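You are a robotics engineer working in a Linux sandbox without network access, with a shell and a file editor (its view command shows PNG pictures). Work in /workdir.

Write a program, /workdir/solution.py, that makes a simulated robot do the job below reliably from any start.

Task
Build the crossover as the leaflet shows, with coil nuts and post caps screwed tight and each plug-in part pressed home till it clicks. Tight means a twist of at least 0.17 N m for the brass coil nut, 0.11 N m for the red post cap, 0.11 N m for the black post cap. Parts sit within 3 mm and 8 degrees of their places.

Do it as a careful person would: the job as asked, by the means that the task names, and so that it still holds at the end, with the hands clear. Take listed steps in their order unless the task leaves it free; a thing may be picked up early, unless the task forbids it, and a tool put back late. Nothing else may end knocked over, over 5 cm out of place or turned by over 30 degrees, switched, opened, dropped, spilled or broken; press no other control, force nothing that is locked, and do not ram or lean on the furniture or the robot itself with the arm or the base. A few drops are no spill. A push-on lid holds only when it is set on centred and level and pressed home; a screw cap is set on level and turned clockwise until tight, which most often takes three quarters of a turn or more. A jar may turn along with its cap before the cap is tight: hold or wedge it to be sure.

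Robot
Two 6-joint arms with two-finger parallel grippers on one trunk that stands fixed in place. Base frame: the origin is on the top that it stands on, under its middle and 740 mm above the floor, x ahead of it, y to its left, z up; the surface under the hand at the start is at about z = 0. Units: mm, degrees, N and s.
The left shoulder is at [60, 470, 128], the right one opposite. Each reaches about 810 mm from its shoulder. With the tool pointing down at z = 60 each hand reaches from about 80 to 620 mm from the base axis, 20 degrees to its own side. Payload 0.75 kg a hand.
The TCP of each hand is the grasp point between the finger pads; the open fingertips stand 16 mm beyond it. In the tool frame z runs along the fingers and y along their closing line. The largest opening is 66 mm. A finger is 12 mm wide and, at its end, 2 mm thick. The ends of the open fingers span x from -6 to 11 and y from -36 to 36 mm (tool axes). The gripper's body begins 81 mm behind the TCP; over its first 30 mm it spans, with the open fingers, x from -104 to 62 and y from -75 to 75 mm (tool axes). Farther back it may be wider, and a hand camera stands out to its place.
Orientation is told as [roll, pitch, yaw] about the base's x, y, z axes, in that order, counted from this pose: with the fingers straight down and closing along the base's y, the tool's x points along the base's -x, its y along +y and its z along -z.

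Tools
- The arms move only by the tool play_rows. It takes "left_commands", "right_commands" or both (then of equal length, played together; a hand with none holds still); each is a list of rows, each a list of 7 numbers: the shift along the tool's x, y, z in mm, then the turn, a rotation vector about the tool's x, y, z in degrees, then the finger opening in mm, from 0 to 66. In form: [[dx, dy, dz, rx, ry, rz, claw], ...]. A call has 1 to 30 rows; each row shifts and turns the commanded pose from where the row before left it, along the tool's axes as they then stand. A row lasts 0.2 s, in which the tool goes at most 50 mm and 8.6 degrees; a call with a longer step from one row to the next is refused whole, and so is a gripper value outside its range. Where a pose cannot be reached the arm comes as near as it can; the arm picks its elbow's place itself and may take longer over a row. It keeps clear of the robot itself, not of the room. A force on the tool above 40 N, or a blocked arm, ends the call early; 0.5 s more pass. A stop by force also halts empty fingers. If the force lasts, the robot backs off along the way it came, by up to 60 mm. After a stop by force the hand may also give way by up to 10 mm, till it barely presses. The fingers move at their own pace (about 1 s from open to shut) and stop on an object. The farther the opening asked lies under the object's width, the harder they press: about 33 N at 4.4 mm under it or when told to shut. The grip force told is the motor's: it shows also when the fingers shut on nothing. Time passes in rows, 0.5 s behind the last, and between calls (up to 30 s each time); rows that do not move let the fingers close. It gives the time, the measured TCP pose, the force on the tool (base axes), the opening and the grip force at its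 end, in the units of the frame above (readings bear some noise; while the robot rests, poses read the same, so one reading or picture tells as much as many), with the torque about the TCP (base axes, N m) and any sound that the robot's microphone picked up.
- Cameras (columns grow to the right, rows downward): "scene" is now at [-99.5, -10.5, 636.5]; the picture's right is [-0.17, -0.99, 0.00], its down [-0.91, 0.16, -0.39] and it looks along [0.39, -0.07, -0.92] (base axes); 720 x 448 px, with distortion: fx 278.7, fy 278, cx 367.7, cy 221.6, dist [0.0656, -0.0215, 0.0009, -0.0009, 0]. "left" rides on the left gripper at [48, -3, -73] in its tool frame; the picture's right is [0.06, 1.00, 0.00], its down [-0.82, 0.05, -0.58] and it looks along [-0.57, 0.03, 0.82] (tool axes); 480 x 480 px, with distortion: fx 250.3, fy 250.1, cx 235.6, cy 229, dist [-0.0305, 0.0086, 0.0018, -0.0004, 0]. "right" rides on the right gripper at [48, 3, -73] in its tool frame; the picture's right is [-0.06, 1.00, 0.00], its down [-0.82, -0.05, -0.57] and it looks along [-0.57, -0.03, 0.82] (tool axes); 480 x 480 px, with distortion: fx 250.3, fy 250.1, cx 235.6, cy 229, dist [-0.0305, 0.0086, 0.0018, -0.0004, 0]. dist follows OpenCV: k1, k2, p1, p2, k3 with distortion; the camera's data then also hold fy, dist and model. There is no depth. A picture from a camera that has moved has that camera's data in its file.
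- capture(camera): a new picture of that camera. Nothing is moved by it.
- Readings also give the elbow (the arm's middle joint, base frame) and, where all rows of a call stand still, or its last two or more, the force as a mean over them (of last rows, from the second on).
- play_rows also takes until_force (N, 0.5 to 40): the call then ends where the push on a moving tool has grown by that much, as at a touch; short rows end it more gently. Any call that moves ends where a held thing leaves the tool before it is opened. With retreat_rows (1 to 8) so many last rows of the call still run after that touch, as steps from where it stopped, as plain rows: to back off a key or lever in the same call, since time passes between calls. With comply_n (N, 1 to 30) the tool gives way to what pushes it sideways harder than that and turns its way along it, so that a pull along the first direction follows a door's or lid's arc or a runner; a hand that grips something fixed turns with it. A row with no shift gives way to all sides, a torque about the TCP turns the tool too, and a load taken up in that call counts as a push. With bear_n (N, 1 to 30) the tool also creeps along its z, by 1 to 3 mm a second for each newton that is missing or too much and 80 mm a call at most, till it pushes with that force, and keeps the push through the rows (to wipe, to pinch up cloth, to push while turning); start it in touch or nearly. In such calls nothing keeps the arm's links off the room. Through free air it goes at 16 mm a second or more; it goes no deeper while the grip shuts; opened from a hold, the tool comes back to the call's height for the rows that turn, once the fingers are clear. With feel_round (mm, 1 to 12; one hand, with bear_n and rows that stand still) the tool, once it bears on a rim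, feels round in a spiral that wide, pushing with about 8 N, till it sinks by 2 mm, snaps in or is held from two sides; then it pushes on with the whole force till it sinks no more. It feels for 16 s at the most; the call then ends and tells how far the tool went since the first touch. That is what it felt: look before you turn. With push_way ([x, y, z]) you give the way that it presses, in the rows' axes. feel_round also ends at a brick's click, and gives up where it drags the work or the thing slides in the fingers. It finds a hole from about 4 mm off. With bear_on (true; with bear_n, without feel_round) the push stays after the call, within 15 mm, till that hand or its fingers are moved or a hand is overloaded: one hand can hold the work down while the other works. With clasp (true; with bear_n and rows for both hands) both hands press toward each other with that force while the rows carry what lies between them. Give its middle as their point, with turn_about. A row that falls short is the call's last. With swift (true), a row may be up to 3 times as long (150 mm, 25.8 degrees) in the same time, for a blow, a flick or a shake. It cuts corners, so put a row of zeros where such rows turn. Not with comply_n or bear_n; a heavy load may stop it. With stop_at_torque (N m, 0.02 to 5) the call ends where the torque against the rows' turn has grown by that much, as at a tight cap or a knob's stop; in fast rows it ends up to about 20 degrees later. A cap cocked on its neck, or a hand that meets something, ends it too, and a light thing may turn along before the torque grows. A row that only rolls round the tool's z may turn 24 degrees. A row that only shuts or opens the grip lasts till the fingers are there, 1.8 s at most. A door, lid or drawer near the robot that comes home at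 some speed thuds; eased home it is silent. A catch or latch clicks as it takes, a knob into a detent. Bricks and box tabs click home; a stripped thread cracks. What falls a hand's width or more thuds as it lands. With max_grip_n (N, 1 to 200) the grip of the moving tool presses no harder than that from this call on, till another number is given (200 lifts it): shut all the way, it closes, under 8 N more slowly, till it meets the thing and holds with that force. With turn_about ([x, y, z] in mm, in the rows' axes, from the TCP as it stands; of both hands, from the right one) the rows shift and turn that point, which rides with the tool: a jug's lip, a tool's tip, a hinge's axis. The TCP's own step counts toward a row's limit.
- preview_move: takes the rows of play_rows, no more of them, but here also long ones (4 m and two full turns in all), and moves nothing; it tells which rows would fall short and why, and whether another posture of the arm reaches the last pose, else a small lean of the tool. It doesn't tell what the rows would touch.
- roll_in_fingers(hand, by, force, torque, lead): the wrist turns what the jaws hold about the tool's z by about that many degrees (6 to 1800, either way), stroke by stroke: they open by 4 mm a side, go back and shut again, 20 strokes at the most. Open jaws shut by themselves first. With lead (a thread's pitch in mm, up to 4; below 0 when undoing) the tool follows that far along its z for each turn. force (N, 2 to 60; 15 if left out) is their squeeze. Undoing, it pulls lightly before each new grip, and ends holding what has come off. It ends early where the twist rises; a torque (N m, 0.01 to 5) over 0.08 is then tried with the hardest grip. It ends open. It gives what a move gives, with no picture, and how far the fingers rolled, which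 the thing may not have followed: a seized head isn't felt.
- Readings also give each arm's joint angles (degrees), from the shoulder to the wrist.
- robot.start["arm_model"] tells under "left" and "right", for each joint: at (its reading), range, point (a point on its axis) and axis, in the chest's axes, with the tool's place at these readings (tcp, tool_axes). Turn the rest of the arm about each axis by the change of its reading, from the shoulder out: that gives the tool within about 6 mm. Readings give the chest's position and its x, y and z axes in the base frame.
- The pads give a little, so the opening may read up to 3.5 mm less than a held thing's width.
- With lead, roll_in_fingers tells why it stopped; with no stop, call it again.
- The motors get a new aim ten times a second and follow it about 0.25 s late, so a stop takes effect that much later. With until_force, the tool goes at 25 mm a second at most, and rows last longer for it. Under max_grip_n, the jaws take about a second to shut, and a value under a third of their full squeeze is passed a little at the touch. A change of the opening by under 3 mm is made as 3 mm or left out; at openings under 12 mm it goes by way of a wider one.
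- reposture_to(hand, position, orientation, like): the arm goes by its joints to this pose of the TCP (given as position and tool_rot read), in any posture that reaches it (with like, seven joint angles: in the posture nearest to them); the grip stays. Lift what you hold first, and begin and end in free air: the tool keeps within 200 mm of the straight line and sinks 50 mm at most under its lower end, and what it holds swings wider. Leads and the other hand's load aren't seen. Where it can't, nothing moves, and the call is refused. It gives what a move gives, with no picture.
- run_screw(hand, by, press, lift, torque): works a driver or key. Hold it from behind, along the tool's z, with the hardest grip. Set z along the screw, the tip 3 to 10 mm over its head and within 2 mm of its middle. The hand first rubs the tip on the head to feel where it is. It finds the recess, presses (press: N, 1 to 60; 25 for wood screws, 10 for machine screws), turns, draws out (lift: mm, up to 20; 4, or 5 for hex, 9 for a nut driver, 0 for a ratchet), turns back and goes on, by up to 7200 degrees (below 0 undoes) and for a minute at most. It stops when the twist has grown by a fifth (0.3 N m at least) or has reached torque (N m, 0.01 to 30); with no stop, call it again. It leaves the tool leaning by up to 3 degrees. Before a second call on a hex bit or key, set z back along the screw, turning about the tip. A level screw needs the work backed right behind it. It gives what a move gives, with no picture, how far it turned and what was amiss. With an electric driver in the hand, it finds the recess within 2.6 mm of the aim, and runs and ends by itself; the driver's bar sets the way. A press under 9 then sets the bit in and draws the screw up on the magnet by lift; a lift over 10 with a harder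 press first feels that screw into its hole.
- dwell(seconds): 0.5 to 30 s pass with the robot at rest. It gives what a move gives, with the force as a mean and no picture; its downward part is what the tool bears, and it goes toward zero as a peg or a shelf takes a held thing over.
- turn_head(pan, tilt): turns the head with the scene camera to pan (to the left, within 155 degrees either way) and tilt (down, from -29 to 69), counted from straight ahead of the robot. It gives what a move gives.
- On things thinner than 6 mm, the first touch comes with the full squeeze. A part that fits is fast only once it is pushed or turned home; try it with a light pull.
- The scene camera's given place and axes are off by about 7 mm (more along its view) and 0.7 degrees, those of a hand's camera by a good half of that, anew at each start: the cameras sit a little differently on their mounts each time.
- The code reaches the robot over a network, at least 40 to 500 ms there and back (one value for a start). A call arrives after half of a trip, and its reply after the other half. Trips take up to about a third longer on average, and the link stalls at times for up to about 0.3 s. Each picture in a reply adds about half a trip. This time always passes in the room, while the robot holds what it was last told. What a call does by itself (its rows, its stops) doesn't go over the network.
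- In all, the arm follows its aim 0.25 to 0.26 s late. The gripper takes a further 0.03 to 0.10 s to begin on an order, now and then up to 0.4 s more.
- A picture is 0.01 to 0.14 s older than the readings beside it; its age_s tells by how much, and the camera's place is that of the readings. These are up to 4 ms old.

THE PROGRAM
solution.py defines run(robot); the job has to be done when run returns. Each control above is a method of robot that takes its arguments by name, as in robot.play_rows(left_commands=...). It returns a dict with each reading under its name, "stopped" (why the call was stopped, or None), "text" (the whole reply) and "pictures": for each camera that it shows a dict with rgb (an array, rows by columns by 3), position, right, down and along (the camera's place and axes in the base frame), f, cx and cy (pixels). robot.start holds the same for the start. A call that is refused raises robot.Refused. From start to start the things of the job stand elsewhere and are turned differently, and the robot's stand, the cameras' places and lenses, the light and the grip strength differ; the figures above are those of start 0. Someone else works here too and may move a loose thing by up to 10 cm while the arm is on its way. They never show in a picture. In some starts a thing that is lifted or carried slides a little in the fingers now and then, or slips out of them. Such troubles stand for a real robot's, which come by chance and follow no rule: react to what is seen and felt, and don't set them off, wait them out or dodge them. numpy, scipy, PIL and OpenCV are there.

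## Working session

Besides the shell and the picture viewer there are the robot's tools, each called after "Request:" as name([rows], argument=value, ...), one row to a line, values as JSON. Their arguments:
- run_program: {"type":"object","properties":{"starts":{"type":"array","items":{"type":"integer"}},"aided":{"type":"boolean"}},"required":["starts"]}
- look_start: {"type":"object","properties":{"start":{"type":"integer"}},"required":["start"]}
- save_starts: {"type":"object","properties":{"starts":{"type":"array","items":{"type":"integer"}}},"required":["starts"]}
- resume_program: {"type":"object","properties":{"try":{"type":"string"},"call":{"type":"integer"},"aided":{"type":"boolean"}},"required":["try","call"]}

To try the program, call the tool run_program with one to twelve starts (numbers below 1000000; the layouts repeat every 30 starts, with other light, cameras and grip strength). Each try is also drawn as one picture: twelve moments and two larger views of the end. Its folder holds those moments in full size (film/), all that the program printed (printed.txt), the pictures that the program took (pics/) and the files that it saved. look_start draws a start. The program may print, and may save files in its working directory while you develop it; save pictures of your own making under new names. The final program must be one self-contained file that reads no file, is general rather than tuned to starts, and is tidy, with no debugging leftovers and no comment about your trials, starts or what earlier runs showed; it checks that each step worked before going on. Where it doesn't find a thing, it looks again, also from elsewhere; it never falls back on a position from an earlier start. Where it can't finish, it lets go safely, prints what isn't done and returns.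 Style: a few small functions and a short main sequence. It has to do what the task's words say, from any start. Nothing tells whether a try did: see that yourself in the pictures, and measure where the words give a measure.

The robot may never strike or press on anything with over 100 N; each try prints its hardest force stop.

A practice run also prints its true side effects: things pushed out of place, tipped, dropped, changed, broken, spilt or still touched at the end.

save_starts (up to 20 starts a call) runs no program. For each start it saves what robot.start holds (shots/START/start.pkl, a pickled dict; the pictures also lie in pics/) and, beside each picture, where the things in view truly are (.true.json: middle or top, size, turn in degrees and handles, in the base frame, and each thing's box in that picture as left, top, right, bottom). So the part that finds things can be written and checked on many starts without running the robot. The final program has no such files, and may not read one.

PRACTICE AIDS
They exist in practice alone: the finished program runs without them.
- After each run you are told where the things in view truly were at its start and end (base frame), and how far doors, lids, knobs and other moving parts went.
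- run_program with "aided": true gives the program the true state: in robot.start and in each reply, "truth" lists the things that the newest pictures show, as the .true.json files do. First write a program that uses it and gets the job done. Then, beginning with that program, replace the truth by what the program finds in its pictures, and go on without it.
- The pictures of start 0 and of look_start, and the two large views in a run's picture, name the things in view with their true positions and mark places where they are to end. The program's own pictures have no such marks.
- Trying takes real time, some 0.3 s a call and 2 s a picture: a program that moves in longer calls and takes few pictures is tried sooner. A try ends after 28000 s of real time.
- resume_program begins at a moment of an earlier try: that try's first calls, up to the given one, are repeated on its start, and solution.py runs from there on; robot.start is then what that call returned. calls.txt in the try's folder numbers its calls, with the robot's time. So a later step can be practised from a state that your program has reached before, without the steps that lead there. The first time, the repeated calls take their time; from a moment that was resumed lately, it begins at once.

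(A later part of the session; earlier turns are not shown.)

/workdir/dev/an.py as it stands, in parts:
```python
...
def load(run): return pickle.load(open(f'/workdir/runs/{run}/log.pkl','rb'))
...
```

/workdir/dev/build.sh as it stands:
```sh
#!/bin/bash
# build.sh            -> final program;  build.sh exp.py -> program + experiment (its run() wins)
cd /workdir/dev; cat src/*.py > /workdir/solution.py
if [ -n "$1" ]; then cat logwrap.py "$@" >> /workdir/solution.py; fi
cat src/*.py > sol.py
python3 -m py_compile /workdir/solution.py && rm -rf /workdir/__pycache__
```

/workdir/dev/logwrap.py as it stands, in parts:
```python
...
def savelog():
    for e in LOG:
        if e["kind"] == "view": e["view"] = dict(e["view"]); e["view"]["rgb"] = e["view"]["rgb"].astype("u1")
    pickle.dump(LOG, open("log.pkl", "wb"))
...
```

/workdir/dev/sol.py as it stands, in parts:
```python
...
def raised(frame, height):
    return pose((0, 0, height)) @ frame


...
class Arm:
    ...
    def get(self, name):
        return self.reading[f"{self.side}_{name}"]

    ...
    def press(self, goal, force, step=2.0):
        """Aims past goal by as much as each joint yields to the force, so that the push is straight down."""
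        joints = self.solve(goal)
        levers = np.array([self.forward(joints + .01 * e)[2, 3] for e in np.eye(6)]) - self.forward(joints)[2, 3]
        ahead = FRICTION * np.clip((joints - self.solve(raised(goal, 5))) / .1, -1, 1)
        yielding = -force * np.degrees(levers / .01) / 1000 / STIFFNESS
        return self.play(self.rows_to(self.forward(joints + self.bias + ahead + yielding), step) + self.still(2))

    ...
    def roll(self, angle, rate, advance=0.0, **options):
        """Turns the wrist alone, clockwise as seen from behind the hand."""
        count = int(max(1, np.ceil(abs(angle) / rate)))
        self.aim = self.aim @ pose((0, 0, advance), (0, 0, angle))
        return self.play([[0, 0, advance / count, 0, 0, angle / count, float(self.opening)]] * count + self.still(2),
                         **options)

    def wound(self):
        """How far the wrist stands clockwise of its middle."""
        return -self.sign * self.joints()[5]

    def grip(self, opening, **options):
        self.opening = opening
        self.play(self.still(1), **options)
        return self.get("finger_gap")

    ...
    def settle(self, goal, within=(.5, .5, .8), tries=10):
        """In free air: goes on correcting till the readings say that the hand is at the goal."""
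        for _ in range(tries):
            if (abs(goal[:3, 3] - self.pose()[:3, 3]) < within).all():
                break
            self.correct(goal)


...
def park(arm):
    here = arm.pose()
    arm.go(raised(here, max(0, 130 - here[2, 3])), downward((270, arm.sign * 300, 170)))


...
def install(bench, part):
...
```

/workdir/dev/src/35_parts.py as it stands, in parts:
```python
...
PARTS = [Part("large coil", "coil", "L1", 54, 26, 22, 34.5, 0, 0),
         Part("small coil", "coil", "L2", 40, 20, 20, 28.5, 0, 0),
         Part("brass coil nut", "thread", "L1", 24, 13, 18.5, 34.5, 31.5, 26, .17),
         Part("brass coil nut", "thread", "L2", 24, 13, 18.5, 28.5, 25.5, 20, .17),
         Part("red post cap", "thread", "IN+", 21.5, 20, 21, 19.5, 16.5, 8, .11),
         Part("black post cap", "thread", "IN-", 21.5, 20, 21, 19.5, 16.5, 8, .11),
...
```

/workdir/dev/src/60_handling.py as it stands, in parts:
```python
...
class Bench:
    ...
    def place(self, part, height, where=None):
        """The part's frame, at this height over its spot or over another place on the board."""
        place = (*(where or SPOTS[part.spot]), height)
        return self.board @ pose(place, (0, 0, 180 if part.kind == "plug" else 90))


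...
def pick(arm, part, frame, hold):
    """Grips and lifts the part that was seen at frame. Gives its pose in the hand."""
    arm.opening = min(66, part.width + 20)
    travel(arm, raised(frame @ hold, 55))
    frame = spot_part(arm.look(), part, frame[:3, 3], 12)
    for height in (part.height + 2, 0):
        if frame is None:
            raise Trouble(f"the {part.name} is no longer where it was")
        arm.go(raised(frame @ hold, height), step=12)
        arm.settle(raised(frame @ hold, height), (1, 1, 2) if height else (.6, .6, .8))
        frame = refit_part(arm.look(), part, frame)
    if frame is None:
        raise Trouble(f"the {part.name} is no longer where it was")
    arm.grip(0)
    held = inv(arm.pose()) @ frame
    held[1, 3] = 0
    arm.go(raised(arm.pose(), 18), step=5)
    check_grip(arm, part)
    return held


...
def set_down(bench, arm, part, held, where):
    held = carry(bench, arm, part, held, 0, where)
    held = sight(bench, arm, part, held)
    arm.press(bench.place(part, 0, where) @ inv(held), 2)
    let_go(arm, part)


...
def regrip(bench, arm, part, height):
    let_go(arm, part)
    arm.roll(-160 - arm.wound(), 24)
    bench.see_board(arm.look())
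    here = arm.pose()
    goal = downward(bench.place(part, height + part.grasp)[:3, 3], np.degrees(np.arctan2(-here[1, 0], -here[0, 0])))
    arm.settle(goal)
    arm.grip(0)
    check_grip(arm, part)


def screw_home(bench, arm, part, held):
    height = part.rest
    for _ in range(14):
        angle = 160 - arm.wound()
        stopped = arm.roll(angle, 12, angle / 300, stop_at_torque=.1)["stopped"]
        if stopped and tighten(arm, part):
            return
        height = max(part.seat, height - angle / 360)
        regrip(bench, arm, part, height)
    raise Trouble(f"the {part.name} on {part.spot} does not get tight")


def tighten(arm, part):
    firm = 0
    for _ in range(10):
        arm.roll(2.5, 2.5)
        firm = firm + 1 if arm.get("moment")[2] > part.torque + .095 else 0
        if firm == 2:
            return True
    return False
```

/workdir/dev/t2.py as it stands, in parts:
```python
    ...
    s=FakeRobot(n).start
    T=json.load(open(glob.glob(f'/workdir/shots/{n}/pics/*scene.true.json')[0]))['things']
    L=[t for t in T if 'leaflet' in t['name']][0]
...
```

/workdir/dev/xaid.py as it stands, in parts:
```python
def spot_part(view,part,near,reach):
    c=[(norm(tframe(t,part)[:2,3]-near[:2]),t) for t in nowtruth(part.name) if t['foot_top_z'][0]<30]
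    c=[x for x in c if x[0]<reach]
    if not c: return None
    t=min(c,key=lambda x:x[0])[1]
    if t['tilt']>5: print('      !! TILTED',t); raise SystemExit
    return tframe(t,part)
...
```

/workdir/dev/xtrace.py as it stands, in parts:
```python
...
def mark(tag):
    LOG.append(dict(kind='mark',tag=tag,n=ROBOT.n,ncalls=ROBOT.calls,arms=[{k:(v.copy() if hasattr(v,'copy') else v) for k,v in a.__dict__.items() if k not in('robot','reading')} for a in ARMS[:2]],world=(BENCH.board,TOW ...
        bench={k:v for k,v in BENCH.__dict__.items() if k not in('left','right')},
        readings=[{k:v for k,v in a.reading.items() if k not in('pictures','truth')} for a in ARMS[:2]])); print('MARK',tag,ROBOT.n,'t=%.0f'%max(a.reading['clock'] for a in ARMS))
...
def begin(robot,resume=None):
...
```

Request:
run_program(starts=[3], aided=true)

```text
start 3: the program ran to its end; ended at 1086 s after 637 calls; force stops 0; side effects: none; picture: runs/025_start3/film.png
truly, at the start (base frame, mm): large coil middle [324.0, 270.0, 18.0], turned -96.0 degrees; small coil middle [316.0, 183.0, 15.0], turned -96.0 degrees; brass coil nut middle [253.0, 275.0, 12.0], turned -96.0 degrees; brass coil nut middle [245.0, 196.0, 12.0], turned -96.0 degrees; blue plug-in capacitor middle [302.0, -316.0, 37.0], turned -87.0 degrees; red capacitor middle [178.0, -322.0, 32.0], turned -87.0 degrees; yellow capacitor middle [240.0, -319.0, 27.0], turned -87.0 degrees; white resistor middle [298.0, -236.0, 25.0], turned -87.0 degrees; green resistor middle [174.0, -242.0, 24.0], turned -87.0 degrees; orange fuse middle [236.0, -239.0, 27.0], turned -87.0 degrees; red post cap middle [185.0, 202.0, 15.0], turned -96.0 degrees; black post cap middle [193.0, 281.0, 15.0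], turned -96.0 degrees; crossover board middle [240.0, -25.0, 29.0], turned -90.0 degrees; blue parts tray middle [261.0, 234.0, 7.0], turned -96.0 degrees; crossover leaflet middle [509.0, -77.0, 133.0], turned -91.0 degrees; grey parts tray middle [238.0, -279.0, 10.0], turned -87.0 degrees
truly, at the end (base frame, mm): large coil middle [275.0, 64.0, 35.0], turned -97.0 degrees; small coil middle [273.0, -116.0, 32.0], turned -97.0 degrees; brass coil nut middle [276.0, 63.0, 54.0], turned -114.0 degrees; brass coil nut middle [274.0, -115.0, 48.0], turned -116.0 degrees; blue plug-in capacitor middle [291.0, -4.0, 40.0], turned -91.0 degrees; red capacitor middle [290.0, -55.0, 35.0], turned -91.0 degrees; yellow capacitor middle [239.0, -3.0, 30.0], turned -91.0 degrees; white resistor middle [238.0, -55.0, 28.0], turned -91.0 degrees; green resistor middle [186.0, -55.0, 27.0], turned -91.0 degrees; orange fuse middle [186.0, -115.0, 30.0], turned -91.0 degrees; red post cap middle [188.0, 81.0, 40.0], turned 2.0 degrees; black post cap middle [187.0, 24.0, 40.0], turned -4.0 degrees; grey parts tray middle [239.0, -278.0, 10.0], turned -87.0 degrees; blue parts tray middle [261.0, 234.0, 7.0], turned -96.0 degrees; red grille cloth middle [336.0, 457.0, 21.0], its own corners [[353.0, 546.0, 1.0], [417.0, 449.0, 1.0], [237.0, 403.0, 1.0], [268.0, 451.0, 37.0]], 23% lying open; crossover board middle [239.0, -25.0, 29.0], turned -91.0 degrees
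 [-0.1, 0.3, 14.0]
[547]    install yellow capacitor/C3 -> None
MARK p9 547 t=937
[550]     search r white resistor/R1 -> [ 289.4 -243.5   19.     0.     0.    93. ]
[561]     pick r white resistor/R1 -> [ -0.3   0.   19.8  -0.  180.    0.3]
          board 0.57 452 moved [ 0.03  0.18 -0.11 -0.05] vs truth [-0.36  0.15]
          held off [ 0.08 -0.03 -0.05] tilt 0 gap 14.8 
          board 0.52 358 moved [ 0.08 -0.04  0.27  0.01] vs truth [-0.4   0.06]
          held off [-0.22 -0.14  0.06] tilt 1 gap 14.8 
[570]        press 3 off [ 0.17 -0.16  0.36] F [-0.5, 1.7, 6.7]
[570]     engage r white resistor/R1 -> [ -0.3   0.   19.8  -0.  180.    0.3]
[571]        press 6 off [ 0.06 -0.44  2.87] F [0.1, 0.5, 15.6]
[572]      ** click_home None ['heard: snap']
[572]        press 10 off [-0.02 -0.47 -0.86] F [0.1, 2.4, 21.7]
[575]    install white resistor/R1 -> None
MARK p10 575 t=983
[578]     search r green resistor/R2 -> [ 165.4 -249.5   19.     0.     0.    93. ]
[588]     pick r green resistor/R2 -> [   0.1    0.    20.3   -0.1 -179.9    0.1]
          board 0.52 408 moved [-0.33  0.1  -0.11 -0.02] vs truth [-0.3   0.39]
          held off [-0.32 -0.14 -0.94] tilt 0 gap 14.8 
          board 0.53 292 moved [-0.06 -0.    0.2  -0.01] vs truth [-0.3   0.44]
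          held off [-0.32 -0.24 -0.11] tilt 0 gap 14.8 
[599]        press 3 off [-0.11 -0.39  2.59] F [-0.5, -0.5, 6.2]
[599]     engage r green resistor/R2 -> [   0.1    0.    20.3   -0.1 -179.9    0.1]
[600]        press 6 off [-0.33 -0.7   3.45] F [-1.1, -1.6, 11.3]
[601]      ** click_home None ['heard: snap']
[601]        press 10 off [-0.14 -0.98 -1.15] F [0.2, 1.7, 15.9]
[604]    install green resistor/R2 -> None
MARK p11 604 t=1030
[607]     search r orange fuse/F1 -> [ 227.4 -246.5   19.     0.     0.    93. ]
[618]     pick r orange fuse/F1 -> [  0.7   0.   20.3  -0.2 179.9  -0.1]
          board 0.52 361 moved [-0.06  0.04 -0.07  0.04] vs truth [-0.26  0.51]
          held off [ 0.16  0.07 -0.11] tilt 0 gap 14.8 
          board 0.52 309 moved [ 0.3  -0.15  0.37 -0.07] vs truth [-0.41  0.21]
          held off [-0.72 -0.55 -0.1 ] tilt 1 gap 14.8 
[630]        press 3 off [ 0.19 -0.63  2.27] F [0.3, -1.0, 7.9]
[630]     engage r orange fuse/F1 -> [  0.7   0.   20.3  -0.2 179.9  -0.1]
[631]        press 6 off [ 0.12 -0.44  3.6 ] F [-0.5, 0.9, 13.6]
[632]      ** click_home None ['heard: snap']
[632]        press 10 off [ 0.15 -1.26 -0.77] F [2.5, 7.2, 9.0]
[635]    install orange fuse/F1 -> None
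```

```bash
cd /workdir/runs/025_start3; grep -v "board 0\.\|held off" printed.txt | cut -c1-130 | head -170
```

```text
board [230.44 -32.51  22.6 ] [array([ 0.  ,  0.06, -0.23, -4.84,  0.13, -0.08]), array([ 0.  ,  0.05,  0.  , -0.95, -2.59, -7.82])
MARK p0 29 t=45
[32]     search l large coil/L1 -> [314.4 262.5   5.    0.    0.    0. ]
[42]     pick l large coil/L1 -> [   0.4    0.    22.6    0.  -179.9    0. ]
[54]        press 3 off [ 0.39  0.81 -0.11] F [2.6, -2.0, 0.5]
[54]     engage l large coil/L1 -> [   0.4    0.    22.6    0.  -179.9    0. ]
[55]        press 3 off [0.42 0.9  0.04] F [0.5, -3.4, 0.1]
[58]    install large coil/L1 -> None
MARK p1 58 t=88
[61]     search l small coil/L2 -> [306.4 175.5   5.    0.    0.    0. ]
[71]     pick l small coil/L2 -> [   0.5    0.    20.5    0.1 -179.9    0.2]
[76]        press 2 off [ 1.16  1.07 -0.39] F [-0.4, 1.2, 8.1]
[78]     set_down l small coil/L2 -> None
[81]     search r small coil/L2 -> [212.4  -6.5  22.    0.    0.    0. ]
[101]     pick r small coil/L2 -> [  0.    0.   20.9   0.1 179.9   0.1]
[108]        press 3 off [-0.18 -0.6  -2.18] F [1.8, 3.2, 1.7]
[108]     engage r small coil/L2 -> [  0.    0.   20.9   0.1 179.9   0.1]
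[109]        press 3 off [-0.25 -0.57 -0.34] F [1.3, 1.5, 10.9]
[112]    install small coil/L2 -> None
MARK p2 112 t=170
[115]     search l brass coil nut/L1 -> [243.4 267.5   5.    0.    0.    0. ]
[124]     pick l brass coil nut/L1 -> [  -0.2    0.    19.1   -0.4 -179.9    0.2]
[133]        press 3 off [0.76 0.37 1.31] F [-0.5, 1.2, 10.2]
[133]     engage l brass coil nut/L1 -> [  -0.2    0.    19.1   -0.4 -179.9    0.2]
[134]        roll 221 to 160 p [-0.94 -1.23 31.59] Mz 0.02 gap 23.4
[142]        roll 319 to 159 p [ 0.3   0.65 30.38] Mz 0.05 gap 23.8
[151]        roll 320 to 160 p [ 0.   0.4 28.7] Mz 0.05 gap 23.8
[159]        roll 320 to 160 p [ 0.28 -0.19 28.18] Mz -0.02 gap 23.8
[165]        roll 320 to 160 p [-0.16 -0.12 27.84] Mz 0.04 gap 23.4
[172]        roll 319 to 159 p [-0.15 -0.26 26.93] Mz 0.02 gap 23.0
[182]        roll 320 to 160 p [-0.07 -0.16 25.94] Mz 0.04 gap 22.6
[188]      ** screw_home stopped in row 5 (left hand): the torque grew by the amount asked; the commanded pose is now the measured
[188]        roll 29 to -131 p [-0.44  0.26 26.17] Mz -0.21 gap 22.6
[189]        roll 0 to -131 p [-0.44  0.26 26.17] Mz 0.2 gap 22.6
[190]        roll 2 to -129 p [-0.43  0.35 26.27] Mz 0.29 gap 22.6
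[191]        roll 2 to -127 p [-0.43  0.35 26.27] Mz 0.36 gap 22.6
[191]      tighten l brass coil nut/L1 -> True
[195]    install brass coil nut/L1 -> None
MARK p3 195 t=330
[198]     search l brass coil nut/L2 -> [235.4 188.5   5.    0.    0.    0. ]
[210]     pick l brass coil nut/L2 -> [   0.1    0.    19.1    0.1 -180.     0.2]
[215]        press 2 off [ 6.01  0.54 -0.48] F [0.2, -0.6, 9.8]
[217]     set_down l brass coil nut/L2 -> None
[220]     search r brass coil nut/L2 -> [221.4  -5.5  22.    0.    0.    0. ]
[230]     pick r brass coil nut/L2 -> [   1.2    0.    18.6    0.  -179.8    0. ]
[242]        press 3 off [-0.68 -0.24  1.21] F [-0.4, 1.2, 15.9]
[242]     engage r brass coil nut/L2 -> [   1.2    0.    18.6    0.  -179.8    0. ]
[243]        roll 95 to 160 p [ 0.54 -0.38 25.66] Mz 0.05 gap 23.4
[255]        roll 319 to 160 p [ 0.01 -0.   24.33] Mz 0.03 gap 23.8
[261]        roll 319 to 159 p [-0.13 -0.66 24.05] Mz 0.04 gap 23.8
[270]        roll 319 to 159 p [-0.18 -0.38 23.6 ] Mz 0.04 gap 23.8
[279]        roll 319 to 160 p [-0.14 -0.17 22.53] Mz 0.05 gap 23.0
[288]        roll 320 to 160 p [-0.15  0.12 21.46] Mz 0.03 gap 22.6
[296]        roll 320 to 160 p [-0.35 -0.05 20.5 ] Mz 0.02 gap 23.0
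[305]      ** screw_home stopped in row 15 (right hand): the torque grew by the amount asked; the commanded pose is now the measur
[305]        roll 156 to -4 p [ 0.54 -0.33 19.97] Mz -0.2 gap 22.6
[306]        roll 0 to -4 p [ 0.54 -0.33 19.97] Mz 0.22 gap 22.6
[307]        roll 2 to -1 p [ 0.55 -0.43 19.97] Mz 0.22 gap 22.6
[308]        roll 2 to 1 p [ 0.4  -0.46 19.97] Mz 0.29 gap 22.6
[309]        roll 3 to 3 p [ 0.4  -0.46 19.97] Mz 0.32 gap 22.6
[309]      tighten r brass coil nut/L2 -> True
[313]    install brass coil nut/L2 -> None
MARK p4 313 t=532
[316]     search l red post cap/IN+ -> [175.4 194.5   5.    0.    0.    0. ]
[327]     pick l red post cap/IN+ -> [  -0.5    0.    21.2   -0.1 -180.     0.2]
[338]        press 3 off [ 0.21  0.93 -0.78] F [1.9, -3.6, 1.6]
[338]     engage l red post cap/IN+ -> [  -0.5    0.    21.2   -0.1 -180.     0.2]
[339]        roll 231 to 160 p [-0.46  0.33 12.5 ] Mz 0.0 gap 20.7
[350]        roll 319 to 159 p [-0.09  0.19 15.7 ] Mz 0.06 gap 21.1
[360]        roll 319 to 160 p [-0.14  0.1  15.03] Mz 0.04 gap 21.1
[367]        roll 319 to 159 p [-0.34 -0.06 13.78] Mz -0.01 gap 20.7
[374]      ** screw_home stopped in row 14 (left hand): the torque grew by the amount asked; the commanded pose is now the measure
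[374]        roll 150 to -9 p [-0.57 -0.05 12.98] Mz -0.22 gap 20.3
[375]        roll 0 to -9 p [-0.57 -0.05 12.98] Mz 0.16 gap 20.3
[376]        roll 2 to -7 p [-0.57 -0.05 12.98] Mz 0.19 gap 20.3
[377]        roll 3 to -4 p [-0.57 -0.05 12.98] Mz 0.19 gap 20.3
[378]        roll 2 to -2 p [-0.57 -0.05 12.98] Mz 0.25 gap 20.3
[379]        roll 2 to 0 p [-0.57 -0.05 12.98] Mz 0.32 gap 20.3
[379]      tighten l red post cap/IN+ -> True
[383]    install red post cap/IN+ -> None
MARK p5 383 t=659
[386]     search l black post cap/IN- -> [183.4 273.5   5.    0.    0.    0. ]
[397]     pick l black post cap/IN- -> [ -0.1   0.   20.4  -0.2 179.9   0.1]
[407]        press 3 off [0.53 0.16 1.62] F [1.4, -1.1, 6.5]
[407]     engage l black post cap/IN- -> [ -0.1   0.   20.4  -0.2 179.9   0.1]
[408]        roll 233 to 160 p [-1.1  -0.47 10.44] Mz 0.03 gap 20.7
[420]        roll 319 to 159 p [ 0.2   0.29 14.88] Mz 0.09 gap 21.1
[427]        roll 320 to 160 p [-0.46 -0.34 13.46] Mz 0.0 gap 21.1
[436]        roll 320 to 160 p [ 0.14  0.51 13.5 ] Mz -0.02 gap 20.7
[445]      ** screw_home stopped in row 15 (left hand): the torque grew by the amount asked; the commanded pose is now the measure
[445]        roll 151 to -8 p [ 0.71  0.44 13.23] Mz -0.19 gap 20.3
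[446]        roll 0 to -8 p [ 0.61  0.45 13.13] Mz 0.16 gap 20.3
[447]        roll 2 to -6 p [ 0.61  0.45 13.13] Mz 0.18 gap 20.3
[448]        roll 3 to -3 p [ 0.61  0.45 13.13] Mz 0.17 gap 20.3
[449]        roll 2 to -1 p [ 0.61  0.45 13.13] Mz 0.19 gap 20.3
[450]        roll 3 to 2 p [ 0.61  0.35 13.13] Mz 0.19 gap 20.3
[451]        roll 2 to 4 p [ 0.61  0.35 13.13] Mz 0.35 gap 20.3
[452]        roll 2 to 6 p [ 0.4   0.26 13.13] Mz 0.47 gap 20.3
[452]      tighten l black post cap/IN- -> True
[456]    install black post cap/IN- -> None
MARK p6 456 t=785
[459]     search r blue plug-in capacitor/C1 -> [ 292.4 -323.5   19.     0.     0.    93. ]
[471]     pick r blue plug-in capacitor/C1 -> [   0.5    0.    22.1   -0.2 -179.9    0.1]
[478]        press 3 off [ 0.05 -0.37  0.22] F [-0.7, -1.8, 6.2]
[478]     engage r blue plug-in capacitor/C1 -> [   0.5    0.    22.1   -0.2 -179.9    0.1]
[479]        press 6 off [-0.25 -0.3   3.44] F [-0.3, -1.2, 13.4]
[480]      ** click_home None ['heard: snap']
[480]        press 10 off [ 0.2  -0.04 -1.18] F [1.4, 3.4, 20.5]
[483]    install blue plug-in capacitor/C1 -> None
MARK p7 483 t=830
[486]     search r red capacitor/C2 -> [ 168.4 -329.5   19.     0.     0.    93. ]
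[506]     pick r red capacitor/C2 -> [ -0.4   0.   20.2  -0.4 179.9   0.1]
[515]        press 3 off [-0.2   0.18  1.67] F [1.0, 2.5, 8.9]
[515]     engage r red capacitor/C2 -> [ -0.4   0.   20.2  -0.4 179.9   0.1]
[516]      ** click_home None ['heard: snap']
[516]        press 6 off [-0.11  0.15  1.3 ] F [0.1, 0.0, 19.2]
[519]    install red capacitor/C2 -> None
MARK p8 519 t=889
[522]     search r yellow capacitor/C3 -> [ 230.4 -326.5   19.     0.     0.    93. ]
[533]     pick r yellow capacitor/C3 -> [   0.5    0.    21.6   -0.  -179.8    0.3]
[542]        press 3 off [ 0.26 -0.55  2.2 ] F [0.8, 1.6, 6.8]
[542]     engage r yellow capacitor/C3 -> [   0.5    0.    21.6   -0.  -179.8    0.3]
[543]        press 6 off [ 0.09 -0.58  0.78] F [2.0, 2.8, 10.2]
[544]      ** click_home None ['heard: snap']
[544]        press 10 off [ 0.2  -0.56 -1.13] F [-0.1, 0.3, 14.0]
[547]    install yellow capacitor/C3 -> None
MARK p9 547 t=937
[550]     search r white resistor/R1 -> [ 289.4 -243.5   19.     0.     0.    93. ]
[561]     pick r white resistor/R1 -> [ -0.3   0.   19.8  -0.  180.    0.3]
[570]        press 3 off [ 0.17 -0.16  0.36] F [-0.5, 1.7, 6.7]
[570]     engage r white resistor/R1 -> [ -0.3   0.   19.8  -0.  180.    0.3]
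[571]        press 6 off [ 0.06 -0.44  2.87] F [0.1, 0.5, 15.6]
[572]      ** click_home None ['heard: snap']
[572]        press 10 off [-0.02 -0.47 -0.86] F [0.1, 2.4, 21.7]
[575]    install white resistor/R1 -> None
MARK p10 575 t=983
[578]     search r green resistor/R2 -> [ 165.4 -249.5   19.     0.     0.    93. ]
[588]     pick r green resistor/R2 -> [   0.1    0.    20.3   -0.1 -179.9    0.1]
[599]        press 3 off [-0.11 -0.39  2.59] F [-0.5, -0.5, 6.2]
[599]     engage r green resistor/R2 -> [   0.1    0.    20.3   -0.1 -179.9    0.1]
[600]        press 6 off [-0.33 -0.7   3.45] F [-1.1, -1.6, 11.3]
[601]      ** click_home None ['heard: snap']
[601]        press 10 off [-0.14 -0.98 -1.15] F [0.2, 1.7, 15.9]
[604]    install green resistor/R2 -> None
MARK p11 604 t=1030
[607]     search r orange fuse/F1 -> [ 227.4 -246.5   19.     0.     0.    93. ]
[618]     pick r orange fuse/F1 -> [  0.7   0.   20.3  -0.2 179.9  -0.1]
[630]        press 3 off [ 0.19 -0.63  2.27] F [0.3, -1.0, 7.9]
[630]     engage r orange fuse/F1 -> [  0.7   0.   20.3  -0.2 179.9  -0.1]
[631]        press 6 off [ 0.12 -0.44  3.6 ] F [-0.5, 0.9, 13.6]
[632]      ** click_home None ['heard: snap']
[632]        press 10 off [ 0.15 -1.26 -0.77] F [2.5, 7.2, 9.0]
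[635]    install orange fuse/F1 -> None
```

View /workdir/runs/025_start3/film.png

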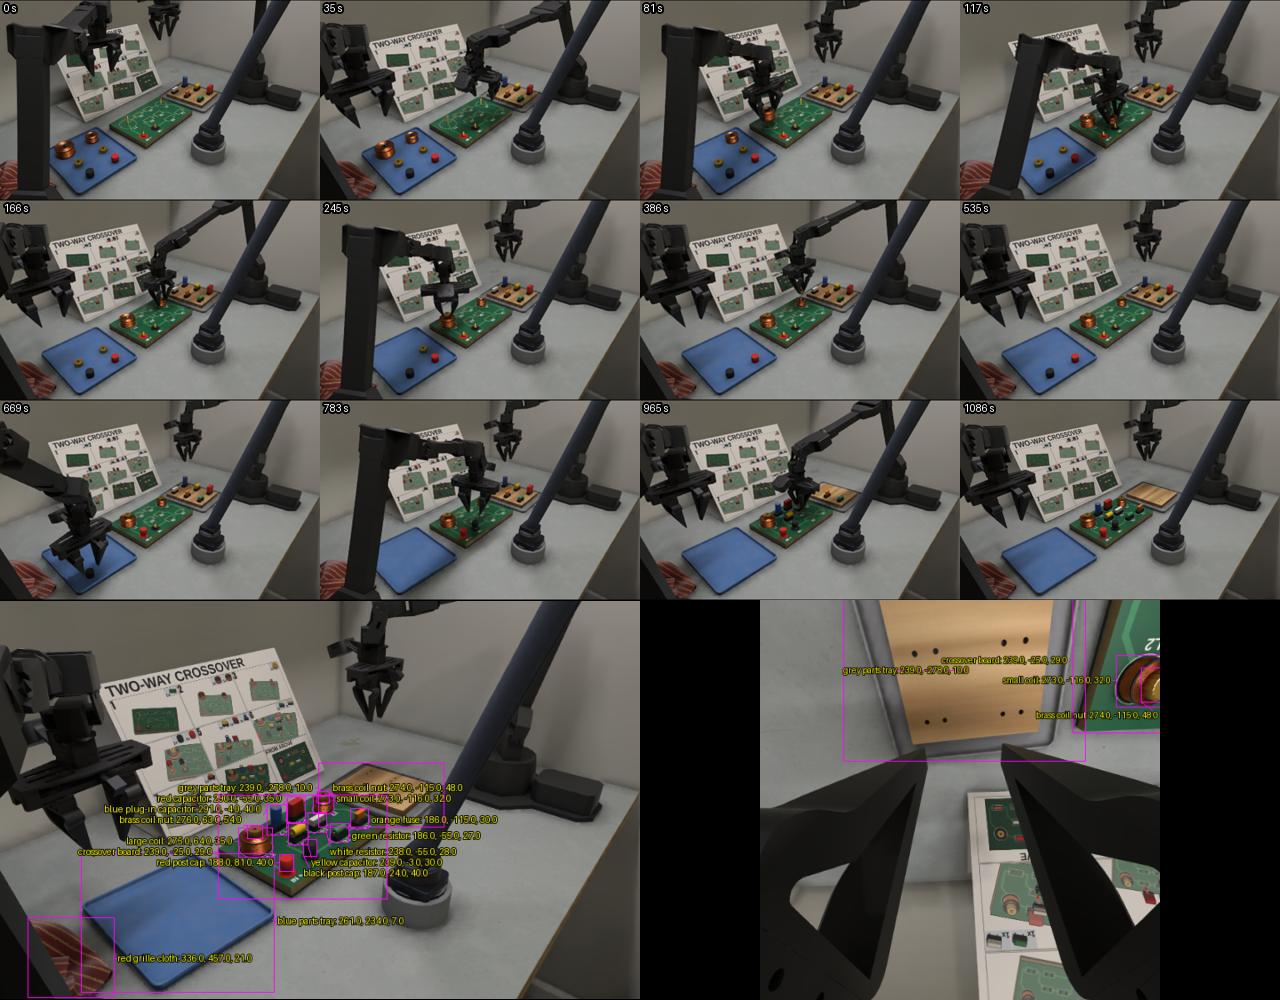

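```bash
cd /workdir/dev
python3 - <<'E'
import json,glob
for n in range(30):
    T=json.load(open(glob.glob(f'/workdir/shots/{n}/pics/*scene.true.json')[0]))['things']
    g=lambda s:[ (t['centre'][:2],t['yaw']) for t in T if s in t['name']]
    print(n,g('crossover board'),g('blue parts'),g('grey parts'))
p='src/35_parts.py'; s=open(p).read()
s=s.replace("19.5, 16.5, 8","19.5, 12, 8"); open(p,'w').write(s)
p='src/60_handling.py'; s=open(p).read()
s=s.replace('''    arm.press(bench.place(part, 0, where) @ inv(held), 2)
''','''    goal = bench.place(part, 0, where) @ inv(held)
    arm.settle(raised(goal, 3), (1, 1, 1.5))
    arm.press(goal, 1)
''')
s=s.replace("    arm.settle(goal)\n    arm.grip(0)","    arm.settle(goal, (.7, .7, 1.5), 6)\n    arm.grip(0)")
s=s.replace('''        stopped = arm.roll(angle, 12, angle / 300, stop_at_torque=.1)["stopped"]
''','''        rate = 22 if height - part.seat > 2.2 else 12
        stopped = arm.roll(angle, rate, angle / 360, stop_at_torque=.1)["stopped"]
''')
s=s.replace('''    firm = 0
    for _ in range(10):
        arm.roll(2.5, 2.5)
        firm = firm + 1 if arm.get("moment")[2] > part.torque + .095 else 0
        if firm == 2:
            return True
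    return False
''','''    twists = []
    while len(twists) < 14 and arm.wound() < 168:
        arm.roll(2.5, 2.5)
        twists.append(arm.get("moment")[2])
        if len(twists) > 1 and twists[-1] > part.torque + .14 and twists[-2] > part.torque + .04:
            return True
    return False
''')
s=s.replace("(1, 1, 2) if height else (.6, .6, .8))","(1.5, 1.5, 3) if height else (.7, .7, 1), 6)")
open(p,'w').write(s)
E
cat > xshort.py <<'E'
def screw_home(bench, arm, part, held):
    angle = 160 - arm.wound(); arm.roll(angle, 22, angle / 360)
    regrip(bench, arm, part, part.rest - .6)
class Tilted(BaseException): pass
def run(robot):
    try:
        bench=begin(robot)
        for i,part in enumerate(PARTS):
            mark('p%d'%i)
            try: install(bench,part)
            except (SystemExit,Trouble) as e: print('!! SKIPPED',part.name,e)
        park(bench.left); park(bench.right)
    except BaseException: traceback.print_exc(file=__import__('sys').stdout)
    finally: savelog(); print('\n'*3000)
E
sed -i "s/if t\['foot_top_z'\]\[0\]<30\]/if t['foot_top_z'][0]<26]/" xaid.py
./build.sh xtrace.py xaid.py xshort.py
```

```text
0 [([290.0, 25.0], -90.0)] [([297.0, 283.0], -93.0)] [([274.0, -252.0], -86.0)]
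1 [([290.0, 25.0], -90.0)] [([305.0, 297.0], -89.0)] [([280.0, -241.0], -79.0)]
2 [([290.0, 25.0], -90.0)] [([296.0, 282.0], -93.0)] [([287.0, -244.0], -81.0)]
3 [([240.0, -25.0], -90.0)] [([261.0, 234.0], -96.0)] [([238.0, -279.0], -87.0)]
4 [([240.0, 25.0], -90.0)] [([240.0, 285.0], -90.0)] [([232.0, -252.0], -83.0)]
5 [([340.0, 25.0], -90.0)] [([348.0, 290.0], -92.0)] [([331.0, -247.0], -85.0)]
6 [([290.0, 25.0], -90.0)] [([294.0, 288.0], -92.0)] [([280.0, -239.0], -86.0)]
7 [([290.0, 25.0], -90.0)] [([294.0, 282.0], -91.0)] [([284.0, -241.0], -88.0)]
8 [([340.0, -25.0], -90.0)] [([342.0, 240.0], -83.0)] [([332.0, -291.0], -84.0)]
9 [([340.0, 25.0], -90.0)] [([355.0, 287.0], -96.0)] [([325.0, -236.0], -86.0)]
10 [([290.0, 25.0], -90.0)] [([307.0, 297.0], -90.0)] [([279.0, -245.0], -93.0)]
11 [([290.0, 25.0], -90.0)] [([291.0, 275.0], -95.0)] [([297.0, -241.0], -94.0)]
12 [([290.0, 25.0], -90.0)] [([290.0, 285.0], -90.0)] [([294.0, -251.0], -104.0)]
13 [([290.0, 25.0], -90.0)] [([286.0, 287.0], -92.0)] [([275.0, -260.0], -96.0)]
14 [([340.0, -25.0], -90.0)] [([343.0, 242.0], -84.0)] [([344.0, -303.0], -94.0)]
15 [([240.0, 25.0], -90.0)] [([255.0, 293.0], -94.0)] [([226.0, -267.0], -98.0)]
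16 [([340.0, 25.0], -90.0)] [([340.0, 285.0], -90.0)] [([326.0, -244.0], -93.0)]
17 [([290.0, 25.0], -90.0)] [([292.0, 287.0], -91.0)] [([273.0, -244.0], -93.0)]
18 [([340.0, 25.0], -90.0)] [([353.0, 278.0], -96.0)] [([346.0, -240.0], -95.0)]
19 [([290.0, 25.0], -90.0)] [([305.0, 288.0], -94.0)] [([282.0, -271.0], -106.0)]
20 [([340.0, -25.0], -90.0)] [([340.0, 239.0], -93.0)] [([351.0, -282.0], -84.0)]
21 [([340.0, -25.0], -90.0)] [([349.0, 251.0], -90.0)] [([330.0, -281.0], -89.0)]
22 [([290.0, -75.0], -90.0)] [([290.0, 185.0], -90.0)] [([284.0, -346.0], -92.0)]
23 [([290.0, 25.0], -90.0)] [([306.0, 296.0], -91.0)] [([287.0, -265.0], -104.0)]
24 [([290.0, 25.0], -90.0)] [([290.0, 285.0], -90.0)] [([274.0, -248.0], -90.0)]
25 [([240.0, 25.0], -90.0)] [([262.0, 295.0], -86.0)] [([219.0, -235.0], -90.0)]
26 [([290.0, 25.0], -90.0)] [([301.0, 287.0], -88.0)] [([286.0, -247.0], -88.0)]
27 [([240.0, -25.0], -90.0)] [([266.0, 236.0], -90.0)] [([242.0, -281.0], -83.0)]
28 [([290.0, 25.0], -90.0)] [([290.0, 285.0], -90.0)] [([290.0, -259.0], -93.0)]
29 [([290.0, 25.0], -90.0)] [([290.0, 285.0], -90.0)] [([282.0, -260.0], -90.0)]
```

Request:
run_program(starts=[5,22,8,19,4,12], aided=true)

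```text
start 5: the program ran to its end; ended at 720 s after 449 calls; force stops 0; side effects: none; picture: runs/026_start5/film.png
truly, at the start (base frame, mm): large coil middle [409.0, 330.0, 18.0], turned -92.0 degrees; small coil middle [406.0, 242.0, 15.0], turned -92.0 degrees; brass coil nut middle [337.0, 331.0, 12.0], turned -92.0 degrees; brass coil nut middle [334.0, 251.0, 12.0], turned -92.0 degrees; blue plug-in capacitor middle [396.0, -282.0, 37.0], turned -85.0 degrees; red capacitor middle [273.0, -292.0, 32.0], turned -85.0 degrees; yellow capacitor middle [334.0, -287.0, 27.0], turned -85.0 degrees; white resistor middle [390.0, -202.0, 25.0], turned -85.0 degrees; green resistor middle [266.0, -212.0, 24.0], turned -85.0 degrees; orange fuse middle [328.0, -207.0, 27.0], turned -85.0 degrees; red post cap middle [274.0, 253.0, 15.0], turned -92.0 degrees; black post cap middle [277.0, 333.0, 15.0], turned -92.0 degrees; grey parts tray middle [331.0, -247.0, 10.0], turned -85.0 degrees; blue parts tray middle [348.0, 290.0, 7.0], turned -92.0 degrees; crossover board middle [340.0, 25.0, 29.0], turned -90.0 degrees; crossover leaflet middle [595.0, 43.0, 133.0], turned -94.0 degrees
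truly, at the end (base frame, mm): large coil middle [375.0, 114.0, 35.0], turned -93.0 degrees; small coil middle [375.0, -65.0, 32.0], turned -92.0 degrees; brass coil nut middle [376.0, 113.0, 60.0], turned 58.0 degrees; brass coil nut middle [375.0, -65.0, 54.0], turned 163.0 degrees; blue plug-in capacitor middle [391.0, 47.0, 40.0], turned -90.0 degrees; red capacitor middle [391.0, -5.0, 35.0], turned -90.0 degrees; yellow capacitor middle [339.0, 47.0, 30.0], turned -90.0 degrees; white resistor middle [339.0, -5.0, 28.0], turned -90.0 degrees; green resistor middle [287.0, -5.0, 27.0], turned -90.0 degrees; orange fuse middle [287.0, -65.0, 30.0], turned -90.0 degrees; red post cap middle [288.0, 130.0, 43.0], turned 52.0 degrees; black post cap middle [287.0, 73.0, 43.0], turned 47.0 degrees; blue parts tray middle [348.0, 290.0, 7.0], turned -92.0 degrees; grey parts tray middle [331.0, -247.0, 10.0], turned -85.0 degrees; red grille cloth middle [436.0, 507.0, 21.0], its own corners [[453.0, 596.0, 1.0], [517.0, 500.0, 1.0], [337.0, 453.0, 1.0], [367.0, 501.0, 37.0]], 23% lying open; crossover board middle [339.0, 25.0, 29.0], turned -90.0 degrees

start 22: the program ran to its end; ended at 766 s after 476 calls; force stops 0; side effects: none; picture: runs/026_start22/film.png
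truly, at the start (base frame, mm): large coil middle [350.0, 227.0, 18.0], turned -90.0 degrees; small coil middle [350.0, 139.0, 15.0], turned -90.0 degrees; brass coil nut middle [278.0, 225.0, 12.0], turned -90.0 degrees; brass coil nut middle [278.0, 145.0, 12.0], turned -90.0 degrees; blue plug-in capacitor middle [345.0, -388.0, 37.0], turned -92.0 degrees; red capacitor middle [221.0, -384.0, 32.0], turned -92.0 degrees; yellow capacitor middle [283.0, -386.0, 27.0], turned -92.0 degrees; white resistor middle [347.0, -308.0, 25.0], turned -92.0 degrees; green resistor middle [224.0, -304.0, 24.0], turned -92.0 degrees; orange fuse middle [285.0, -306.0, 27.0], turned -92.0 degrees; red post cap middle [218.0, 145.0, 15.0], turned -90.0 degrees; black post cap middle [218.0, 225.0, 15.0], turned -90.0 degrees; crossover board middle [290.0, -75.0, 29.0], turned -90.0 degrees; blue parts tray middle [290.0, 185.0, 7.0], turned -90.0 degrees; grey parts tray middle [284.0, -346.0, 10.0], turned -92.0 degrees; crossover leaflet middle [548.0, -161.0, 133.0], turned -90.0 degrees
truly, at the end (base frame, mm): large coil middle [325.0, 14.0, 35.0], turned -90.0 degrees; small coil middle [325.0, -165.0, 32.0], turned -77.0 degrees; brass coil nut middle [326.0, 14.0, 60.0], turned 55.0 degrees; brass coil nut middle [325.0, -164.0, 54.0], turned 159.0 degrees; blue plug-in capacitor middle [342.0, -52.0, 40.0], turned -90.0 degrees; red capacitor middle [341.0, -104.0, 35.0], turned -90.0 degrees; yellow capacitor middle [290.0, -52.0, 30.0], turned -90.0 degrees; white resistor middle [289.0, -104.0, 28.0], turned -90.0 degrees; green resistor middle [237.0, -104.0, 27.0], turned -90.0 degrees; orange fuse middle [237.0, -164.0, 30.0], turned -90.0 degrees; red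 post cap middle [238.0, 31.0, 43.0], turned 47.0 degrees; black post cap middle [238.0, -26.0, 43.0], turned 44.0 degrees; grey parts tray middle [286.0, -345.0, 10.0], turned -92.0 degrees; blue parts tray middle [290.0, 185.0, 7.0], turned -90.0 degrees; red grille cloth middle [386.0, 407.0, 21.0], its own corners [[403.0, 496.0, 1.0], [467.0, 399.0, 1.0], [287.0, 353.0, 1.0], [318.0, 401.0, 37.0]], 23% lying open; crossover board middle [290.0, -74.0, 29.0], turned -90.0 degrees

start 8: the program ran to its end; ended at 1354 s after 763 calls; force stops 4, the hardest at 45 N; side effects: none; picture: runs/026_start8/film.png
truly, at the start (base frame, mm): large coil middle [396.0, 289.0, 18.0], turned -83.0 degrees; small coil middle [407.0, 201.0, 15.0], turned -83.0 degrees; brass coil nut middle [325.0, 278.0, 12.0], turned -83.0 degrees; brass coil nut middle [335.0, 199.0, 12.0], turned -83.0 degrees; blue plug-in capacitor middle [398.0, -324.0, 37.0], turned -84.0 degrees; red capacitor middle [275.0, -337.0, 32.0], turned -84.0 degrees; yellow capacitor middle [336.0, -330.0, 27.0], turned -84.0 degrees; white resistor middle [389.0, -244.0, 25.0], turned -84.0 degrees; green resistor middle [266.0, -258.0, 24.0], turned -84.0 degrees; orange fuse middle [327.0, -251.0, 27.0], turned -84.0 degrees; red post cap middle [275.0, 192.0, 15.0], turned -83.0 degrees; black post cap middle [265.0, 271.0, 15.0], turned -83.0 degrees; blue parts tray middle [342.0, 240.0, 7.0], turned -83.0 degrees; crossover board middle [340.0, -25.0, 29.0], turned -90.0 degrees; grey parts tray middle [332.0, -291.0, 10.0], turned -84.0 degrees; crossover leaflet middle [604.0, -35.0, 133.0], turned -87.0 degrees
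truly, at the end (base frame, mm): large coil middle [376.0, 64.0, 35.0], turned -83.0 degrees; small coil middle [329.0, 52.0, 32.0], turned -88.0 degrees; brass coil nut middle [376.0, 64.0, 60.0], turned 69.0 degrees; brass coil nut middle [331.0, 48.0, 49.0], turned -90.0 degrees; blue plug-in capacitor middle [392.0, 0.0, 43.0], turned -90.0 degrees; red capacitor middle [392.0, -55.0, 35.0], turned -90.0 degrees; yellow capacitor middle [357.0, 4.0, 30.0], turned -92.0 degrees; white resistor middle [340.0, -55.0, 28.0], turned -90.0 degrees; green resistor middle [288.0, -55.0, 28.0], turned -90.0 degrees; orange fuse middle [288.0, -115.0, 30.0], turned -90.0 degrees; red post cap middle [288.0, 81.0, 43.0], turned 62.0 degrees; black post cap middle [288.0, 24.0, 43.0], turned 56.0 degrees; grey parts tray middle [331.0, -291.0, 10.0], turned -84.0 degrees; blue parts tray middle [342.0, 240.0, 7.0], turned -83.0 degrees; red grille cloth middle [436.0, 457.0, 21.0], its own corners [[453.0, 546.0, 1.0], [517.0, 449.0, 1.0], [337.0, 403.0, 1.0], [368.0, 451.0, 37.0]], 23% lying open; crossover board middle [340.0, -24.0, 29.0], turned -90.0 degrees

start 19: the program ran to its end; ended at 743 s after 470 calls; force stops 0; side effects: none; picture: runs/026_start19/film.png
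truly, at the start (base frame, mm): large coil middle [368.0, 325.0, 18.0], turned -94.0 degrees; small coil middle [362.0, 238.0, 15.0], turned -94.0 degrees; brass coil nut middle [296.0, 328.0, 12.0], turned -94.0 degrees; brass coil nut middle [291.0, 248.0, 12.0], turned -94.0 degrees; blue plug-in capacitor middle [331.0, -326.0, 37.0], turned -106.0 degrees; red capacitor middle [212.0, -291.0, 32.0], turned -106.0 degrees; yellow capacitor middle [271.0, -309.0, 27.0], turned -106.0 degrees; white resistor middle [353.0, -250.0, 25.0], turned -106.0 degrees; green resistor middle [234.0, -215.0, 24.0], turned -106.0 degrees; orange fuse middle [294.0, -232.0, 27.0], turned -106.0 degrees; red post cap middle [231.0, 253.0, 15.0], turned -94.0 degrees; black post cap middle [236.0, 332.0, 15.0], turned -94.0 degrees; crossover board middle [290.0, 25.0, 29.0], turned -90.0 degrees; crossover leaflet middle [556.0, 72.0, 133.0], turned -90.0 degrees; blue parts tray middle [305.0, 288.0, 7.0], turned -94.0 degrees; grey parts tray middle [282.0, -271.0, 10.0], turned -106.0 degrees
truly, at the end (base frame, mm): large coil middle [325.0, 114.0, 35.0], turned -94.0 degrees; small coil middle [325.0, -65.0, 32.0], turned -93.0 degrees; brass coil nut middle [325.0, 114.0, 60.0], turned 45.0 degrees; brass coil nut middle [325.0, -64.0, 54.0], turned 159.0 degrees; blue plug-in capacitor middle [341.0, 47.0, 40.0], turned -90.0 degrees; red capacitor middle [341.0, -4.0, 36.0], turned -90.0 degrees; yellow capacitor middle [289.0, 48.0, 30.0], turned -90.0 degrees; white resistor middle [289.0, -4.0, 28.0], turned -90.0 degrees; green resistor middle [237.0, -4.0, 27.0], turned -90.0 degrees; orange fuse middle [237.0, -64.0, 30.0], turned -90.0 degrees; red post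 cap middle [237.0, 131.0, 43.0], turned 40.0 degrees; black post cap middle [237.0, 74.0, 43.0], turned 33.0 degrees; grey parts tray middle [285.0, -271.0, 10.0], turned -107.0 degrees; blue parts tray middle [305.0, 288.0, 7.0], turned -94.0 degrees; red grille cloth middle [386.0, 507.0, 21.0], its own corners [[403.0, 596.0, 1.0], [467.0, 499.0, 1.0], [287.0, 453.0, 1.0], [318.0, 501.0, 37.0]], 23% lying open; crossover board middle [289.0, 26.0, 29.0], turned -90.0 degrees

start 4: the program ran to its end; ended at 1507 s after 798 calls; force stops 5, the hardest at 42 N; side effects: none; picture: runs/026_start4/film.png
truly, at the start (base frame, mm): large coil middle [300.0, 327.0, 18.0], turned -90.0 degrees; small coil middle [300.0, 239.0, 15.0], turned -90.0 degrees; brass coil nut middle [228.0, 325.0, 12.0], turned -90.0 degrees; brass coil nut middle [228.0, 245.0, 12.0], turned -90.0 degrees; blue plug-in capacitor middle [299.0, -284.0, 37.0], turned -83.0 degrees; red capacitor middle [176.0, -300.0, 32.0], turned -83.0 degrees; yellow capacitor middle [237.0, -292.0, 27.0], turned -83.0 degrees; white resistor middle [289.0, -205.0, 25.0], turned -83.0 degrees; green resistor middle [166.0, -220.0, 24.0], turned -83.0 degrees; orange fuse middle [227.0, -213.0, 27.0], turned -83.0 degrees; red post cap middle [168.0, 245.0, 15.0], turned -90.0 degrees; black post cap middle [168.0, 325.0, 15.0], turned -90.0 degrees; crossover leaflet middle [501.0, 2.0, 133.0], turned -91.0 degrees; crossover board middle [240.0, 25.0, 29.0], turned -90.0 degrees; blue parts tray middle [240.0, 285.0, 7.0], turned -90.0 degrees; grey parts tray middle [232.0, -252.0, 10.0], turned -83.0 degrees
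truly, at the end (base frame, mm): large coil middle [276.0, 160.0, 35.0], turned -74.0 degrees; small coil middle [327.0, -11.0, 32.0], turned -74.0 degrees; brass coil nut middle [277.0, 160.0, 60.0], turned 66.0 degrees; brass coil nut middle [326.0, -11.0, 54.0], turned -3.0 degrees; blue plug-in capacitor middle [310.0, 101.0, 40.0], turned -74.0 degrees; red capacitor middle [282.0, -4.0, 30.0], turned -88.0 degrees; yellow capacitor middle [239.0, 45.0, 42.0], turned -91.0 degrees; white resistor middle [224.0, -4.0, 30.0], turned -85.0 degrees; green resistor middle [184.0, -5.0, 17.0], turned -91.0 degrees; orange fuse middle [189.0, -76.0, 8.0], turned -90.0 degrees; red post cap middle [187.0, 152.0, 43.0], turned 57.0 degrees; black post cap middle [203.0, 98.0, 43.0], turned 53.0 degrees; blue parts tray middle [240.0, 303.0, 7.0], turned -85.0 degrees; grey parts tray middle [232.0, -252.0, 10.0], turned -83.0 degrees; red grille cloth middle [336.0, 507.0, 21.0], its own corners [[353.0, 596.0, 1.0], [417.0, 500.0, 1.0], [237.0, 453.0, 1.0], [267.0, 501.0, 37.0]], 23% lying open; crossover board middle [266.0, 66.0, 29.0], turned -74.0 degrees

start 12: the program ran to its end; ended at 931 s after 515 calls; force stops 0; side effects: none; picture: runs/026_start12/film.png
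truly, at the start (base frame, mm): large coil middle [350.0, 327.0, 18.0], turned -90.0 degrees; small coil middle [350.0, 239.0, 15.0], turned -90.0 degrees; brass coil nut middle [278.0, 325.0, 12.0], turned -90.0 degrees; brass coil nut middle [278.0, 245.0, 12.0], turned -90.0 degrees; blue plug-in capacitor middle [345.0, -304.0, 37.0], turned -104.0 degrees; red capacitor middle [225.0, -275.0, 32.0], turned -104.0 degrees; yellow capacitor middle [285.0, -290.0, 27.0], turned -104.0 degrees; white resistor middle [364.0, -226.0, 25.0], turned -104.0 degrees; green resistor middle [243.0, -197.0, 24.0], turned -104.0 degrees; orange fuse middle [304.0, -212.0, 27.0], turned -104.0 degrees; red post cap middle [218.0, 245.0, 15.0], turned -90.0 degrees; black post cap middle [218.0, 325.0, 15.0], turned -90.0 degrees; blue parts tray middle [290.0, 285.0, 7.0], turned -90.0 degrees; grey parts tray middle [294.0, -251.0, 10.0], turned -104.0 degrees; crossover board middle [290.0, 25.0, 29.0], turned -90.0 degrees; crossover leaflet middle [544.0, 48.0, 133.0], turned -91.0 degrees
truly, at the end (base frame, mm): large coil middle [325.0, 114.0, 35.0], turned -90.0 degrees; small coil middle [325.0, -65.0, 32.0], turned -90.0 degrees; brass coil nut middle [325.0, 113.0, 60.0], turned 60.0 degrees; brass coil nut middle [325.0, -65.0, 54.0], turned 168.0 degrees; blue plug-in capacitor middle [341.0, 47.0, 40.0], turned -90.0 degrees; red capacitor middle [341.0, -5.0, 35.0], turned -90.0 degrees; yellow capacitor middle [289.0, 47.0, 30.0], turned -90.0 degrees; white resistor middle [289.0, -5.0, 28.0], turned -90.0 degrees; green resistor middle [237.0, -5.0, 27.0], turned -90.0 degrees; orange fuse middle [237.0, -65.0, 30.0], turned -90.0 degrees; red post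 cap middle [237.0, 130.0, 43.0], turned 51.0 degrees; black post cap middle [237.0, 73.0, 43.0], turned 48.0 degrees; grey parts tray middle [296.0, -250.0, 10.0], turned -104.0 degrees; blue parts tray middle [290.0, 285.0, 7.0], turned -90.0 degrees; red grille cloth middle [386.0, 507.0, 21.0], its own corners [[403.0, 596.0, 1.0], [467.0, 499.0, 1.0], [287.0, 453.0, 1.0], [318.0, 501.0, 37.0]], 23% lying open; crossover board middle [289.0, 25.0, 29.0], turned -90.0 degrees
```

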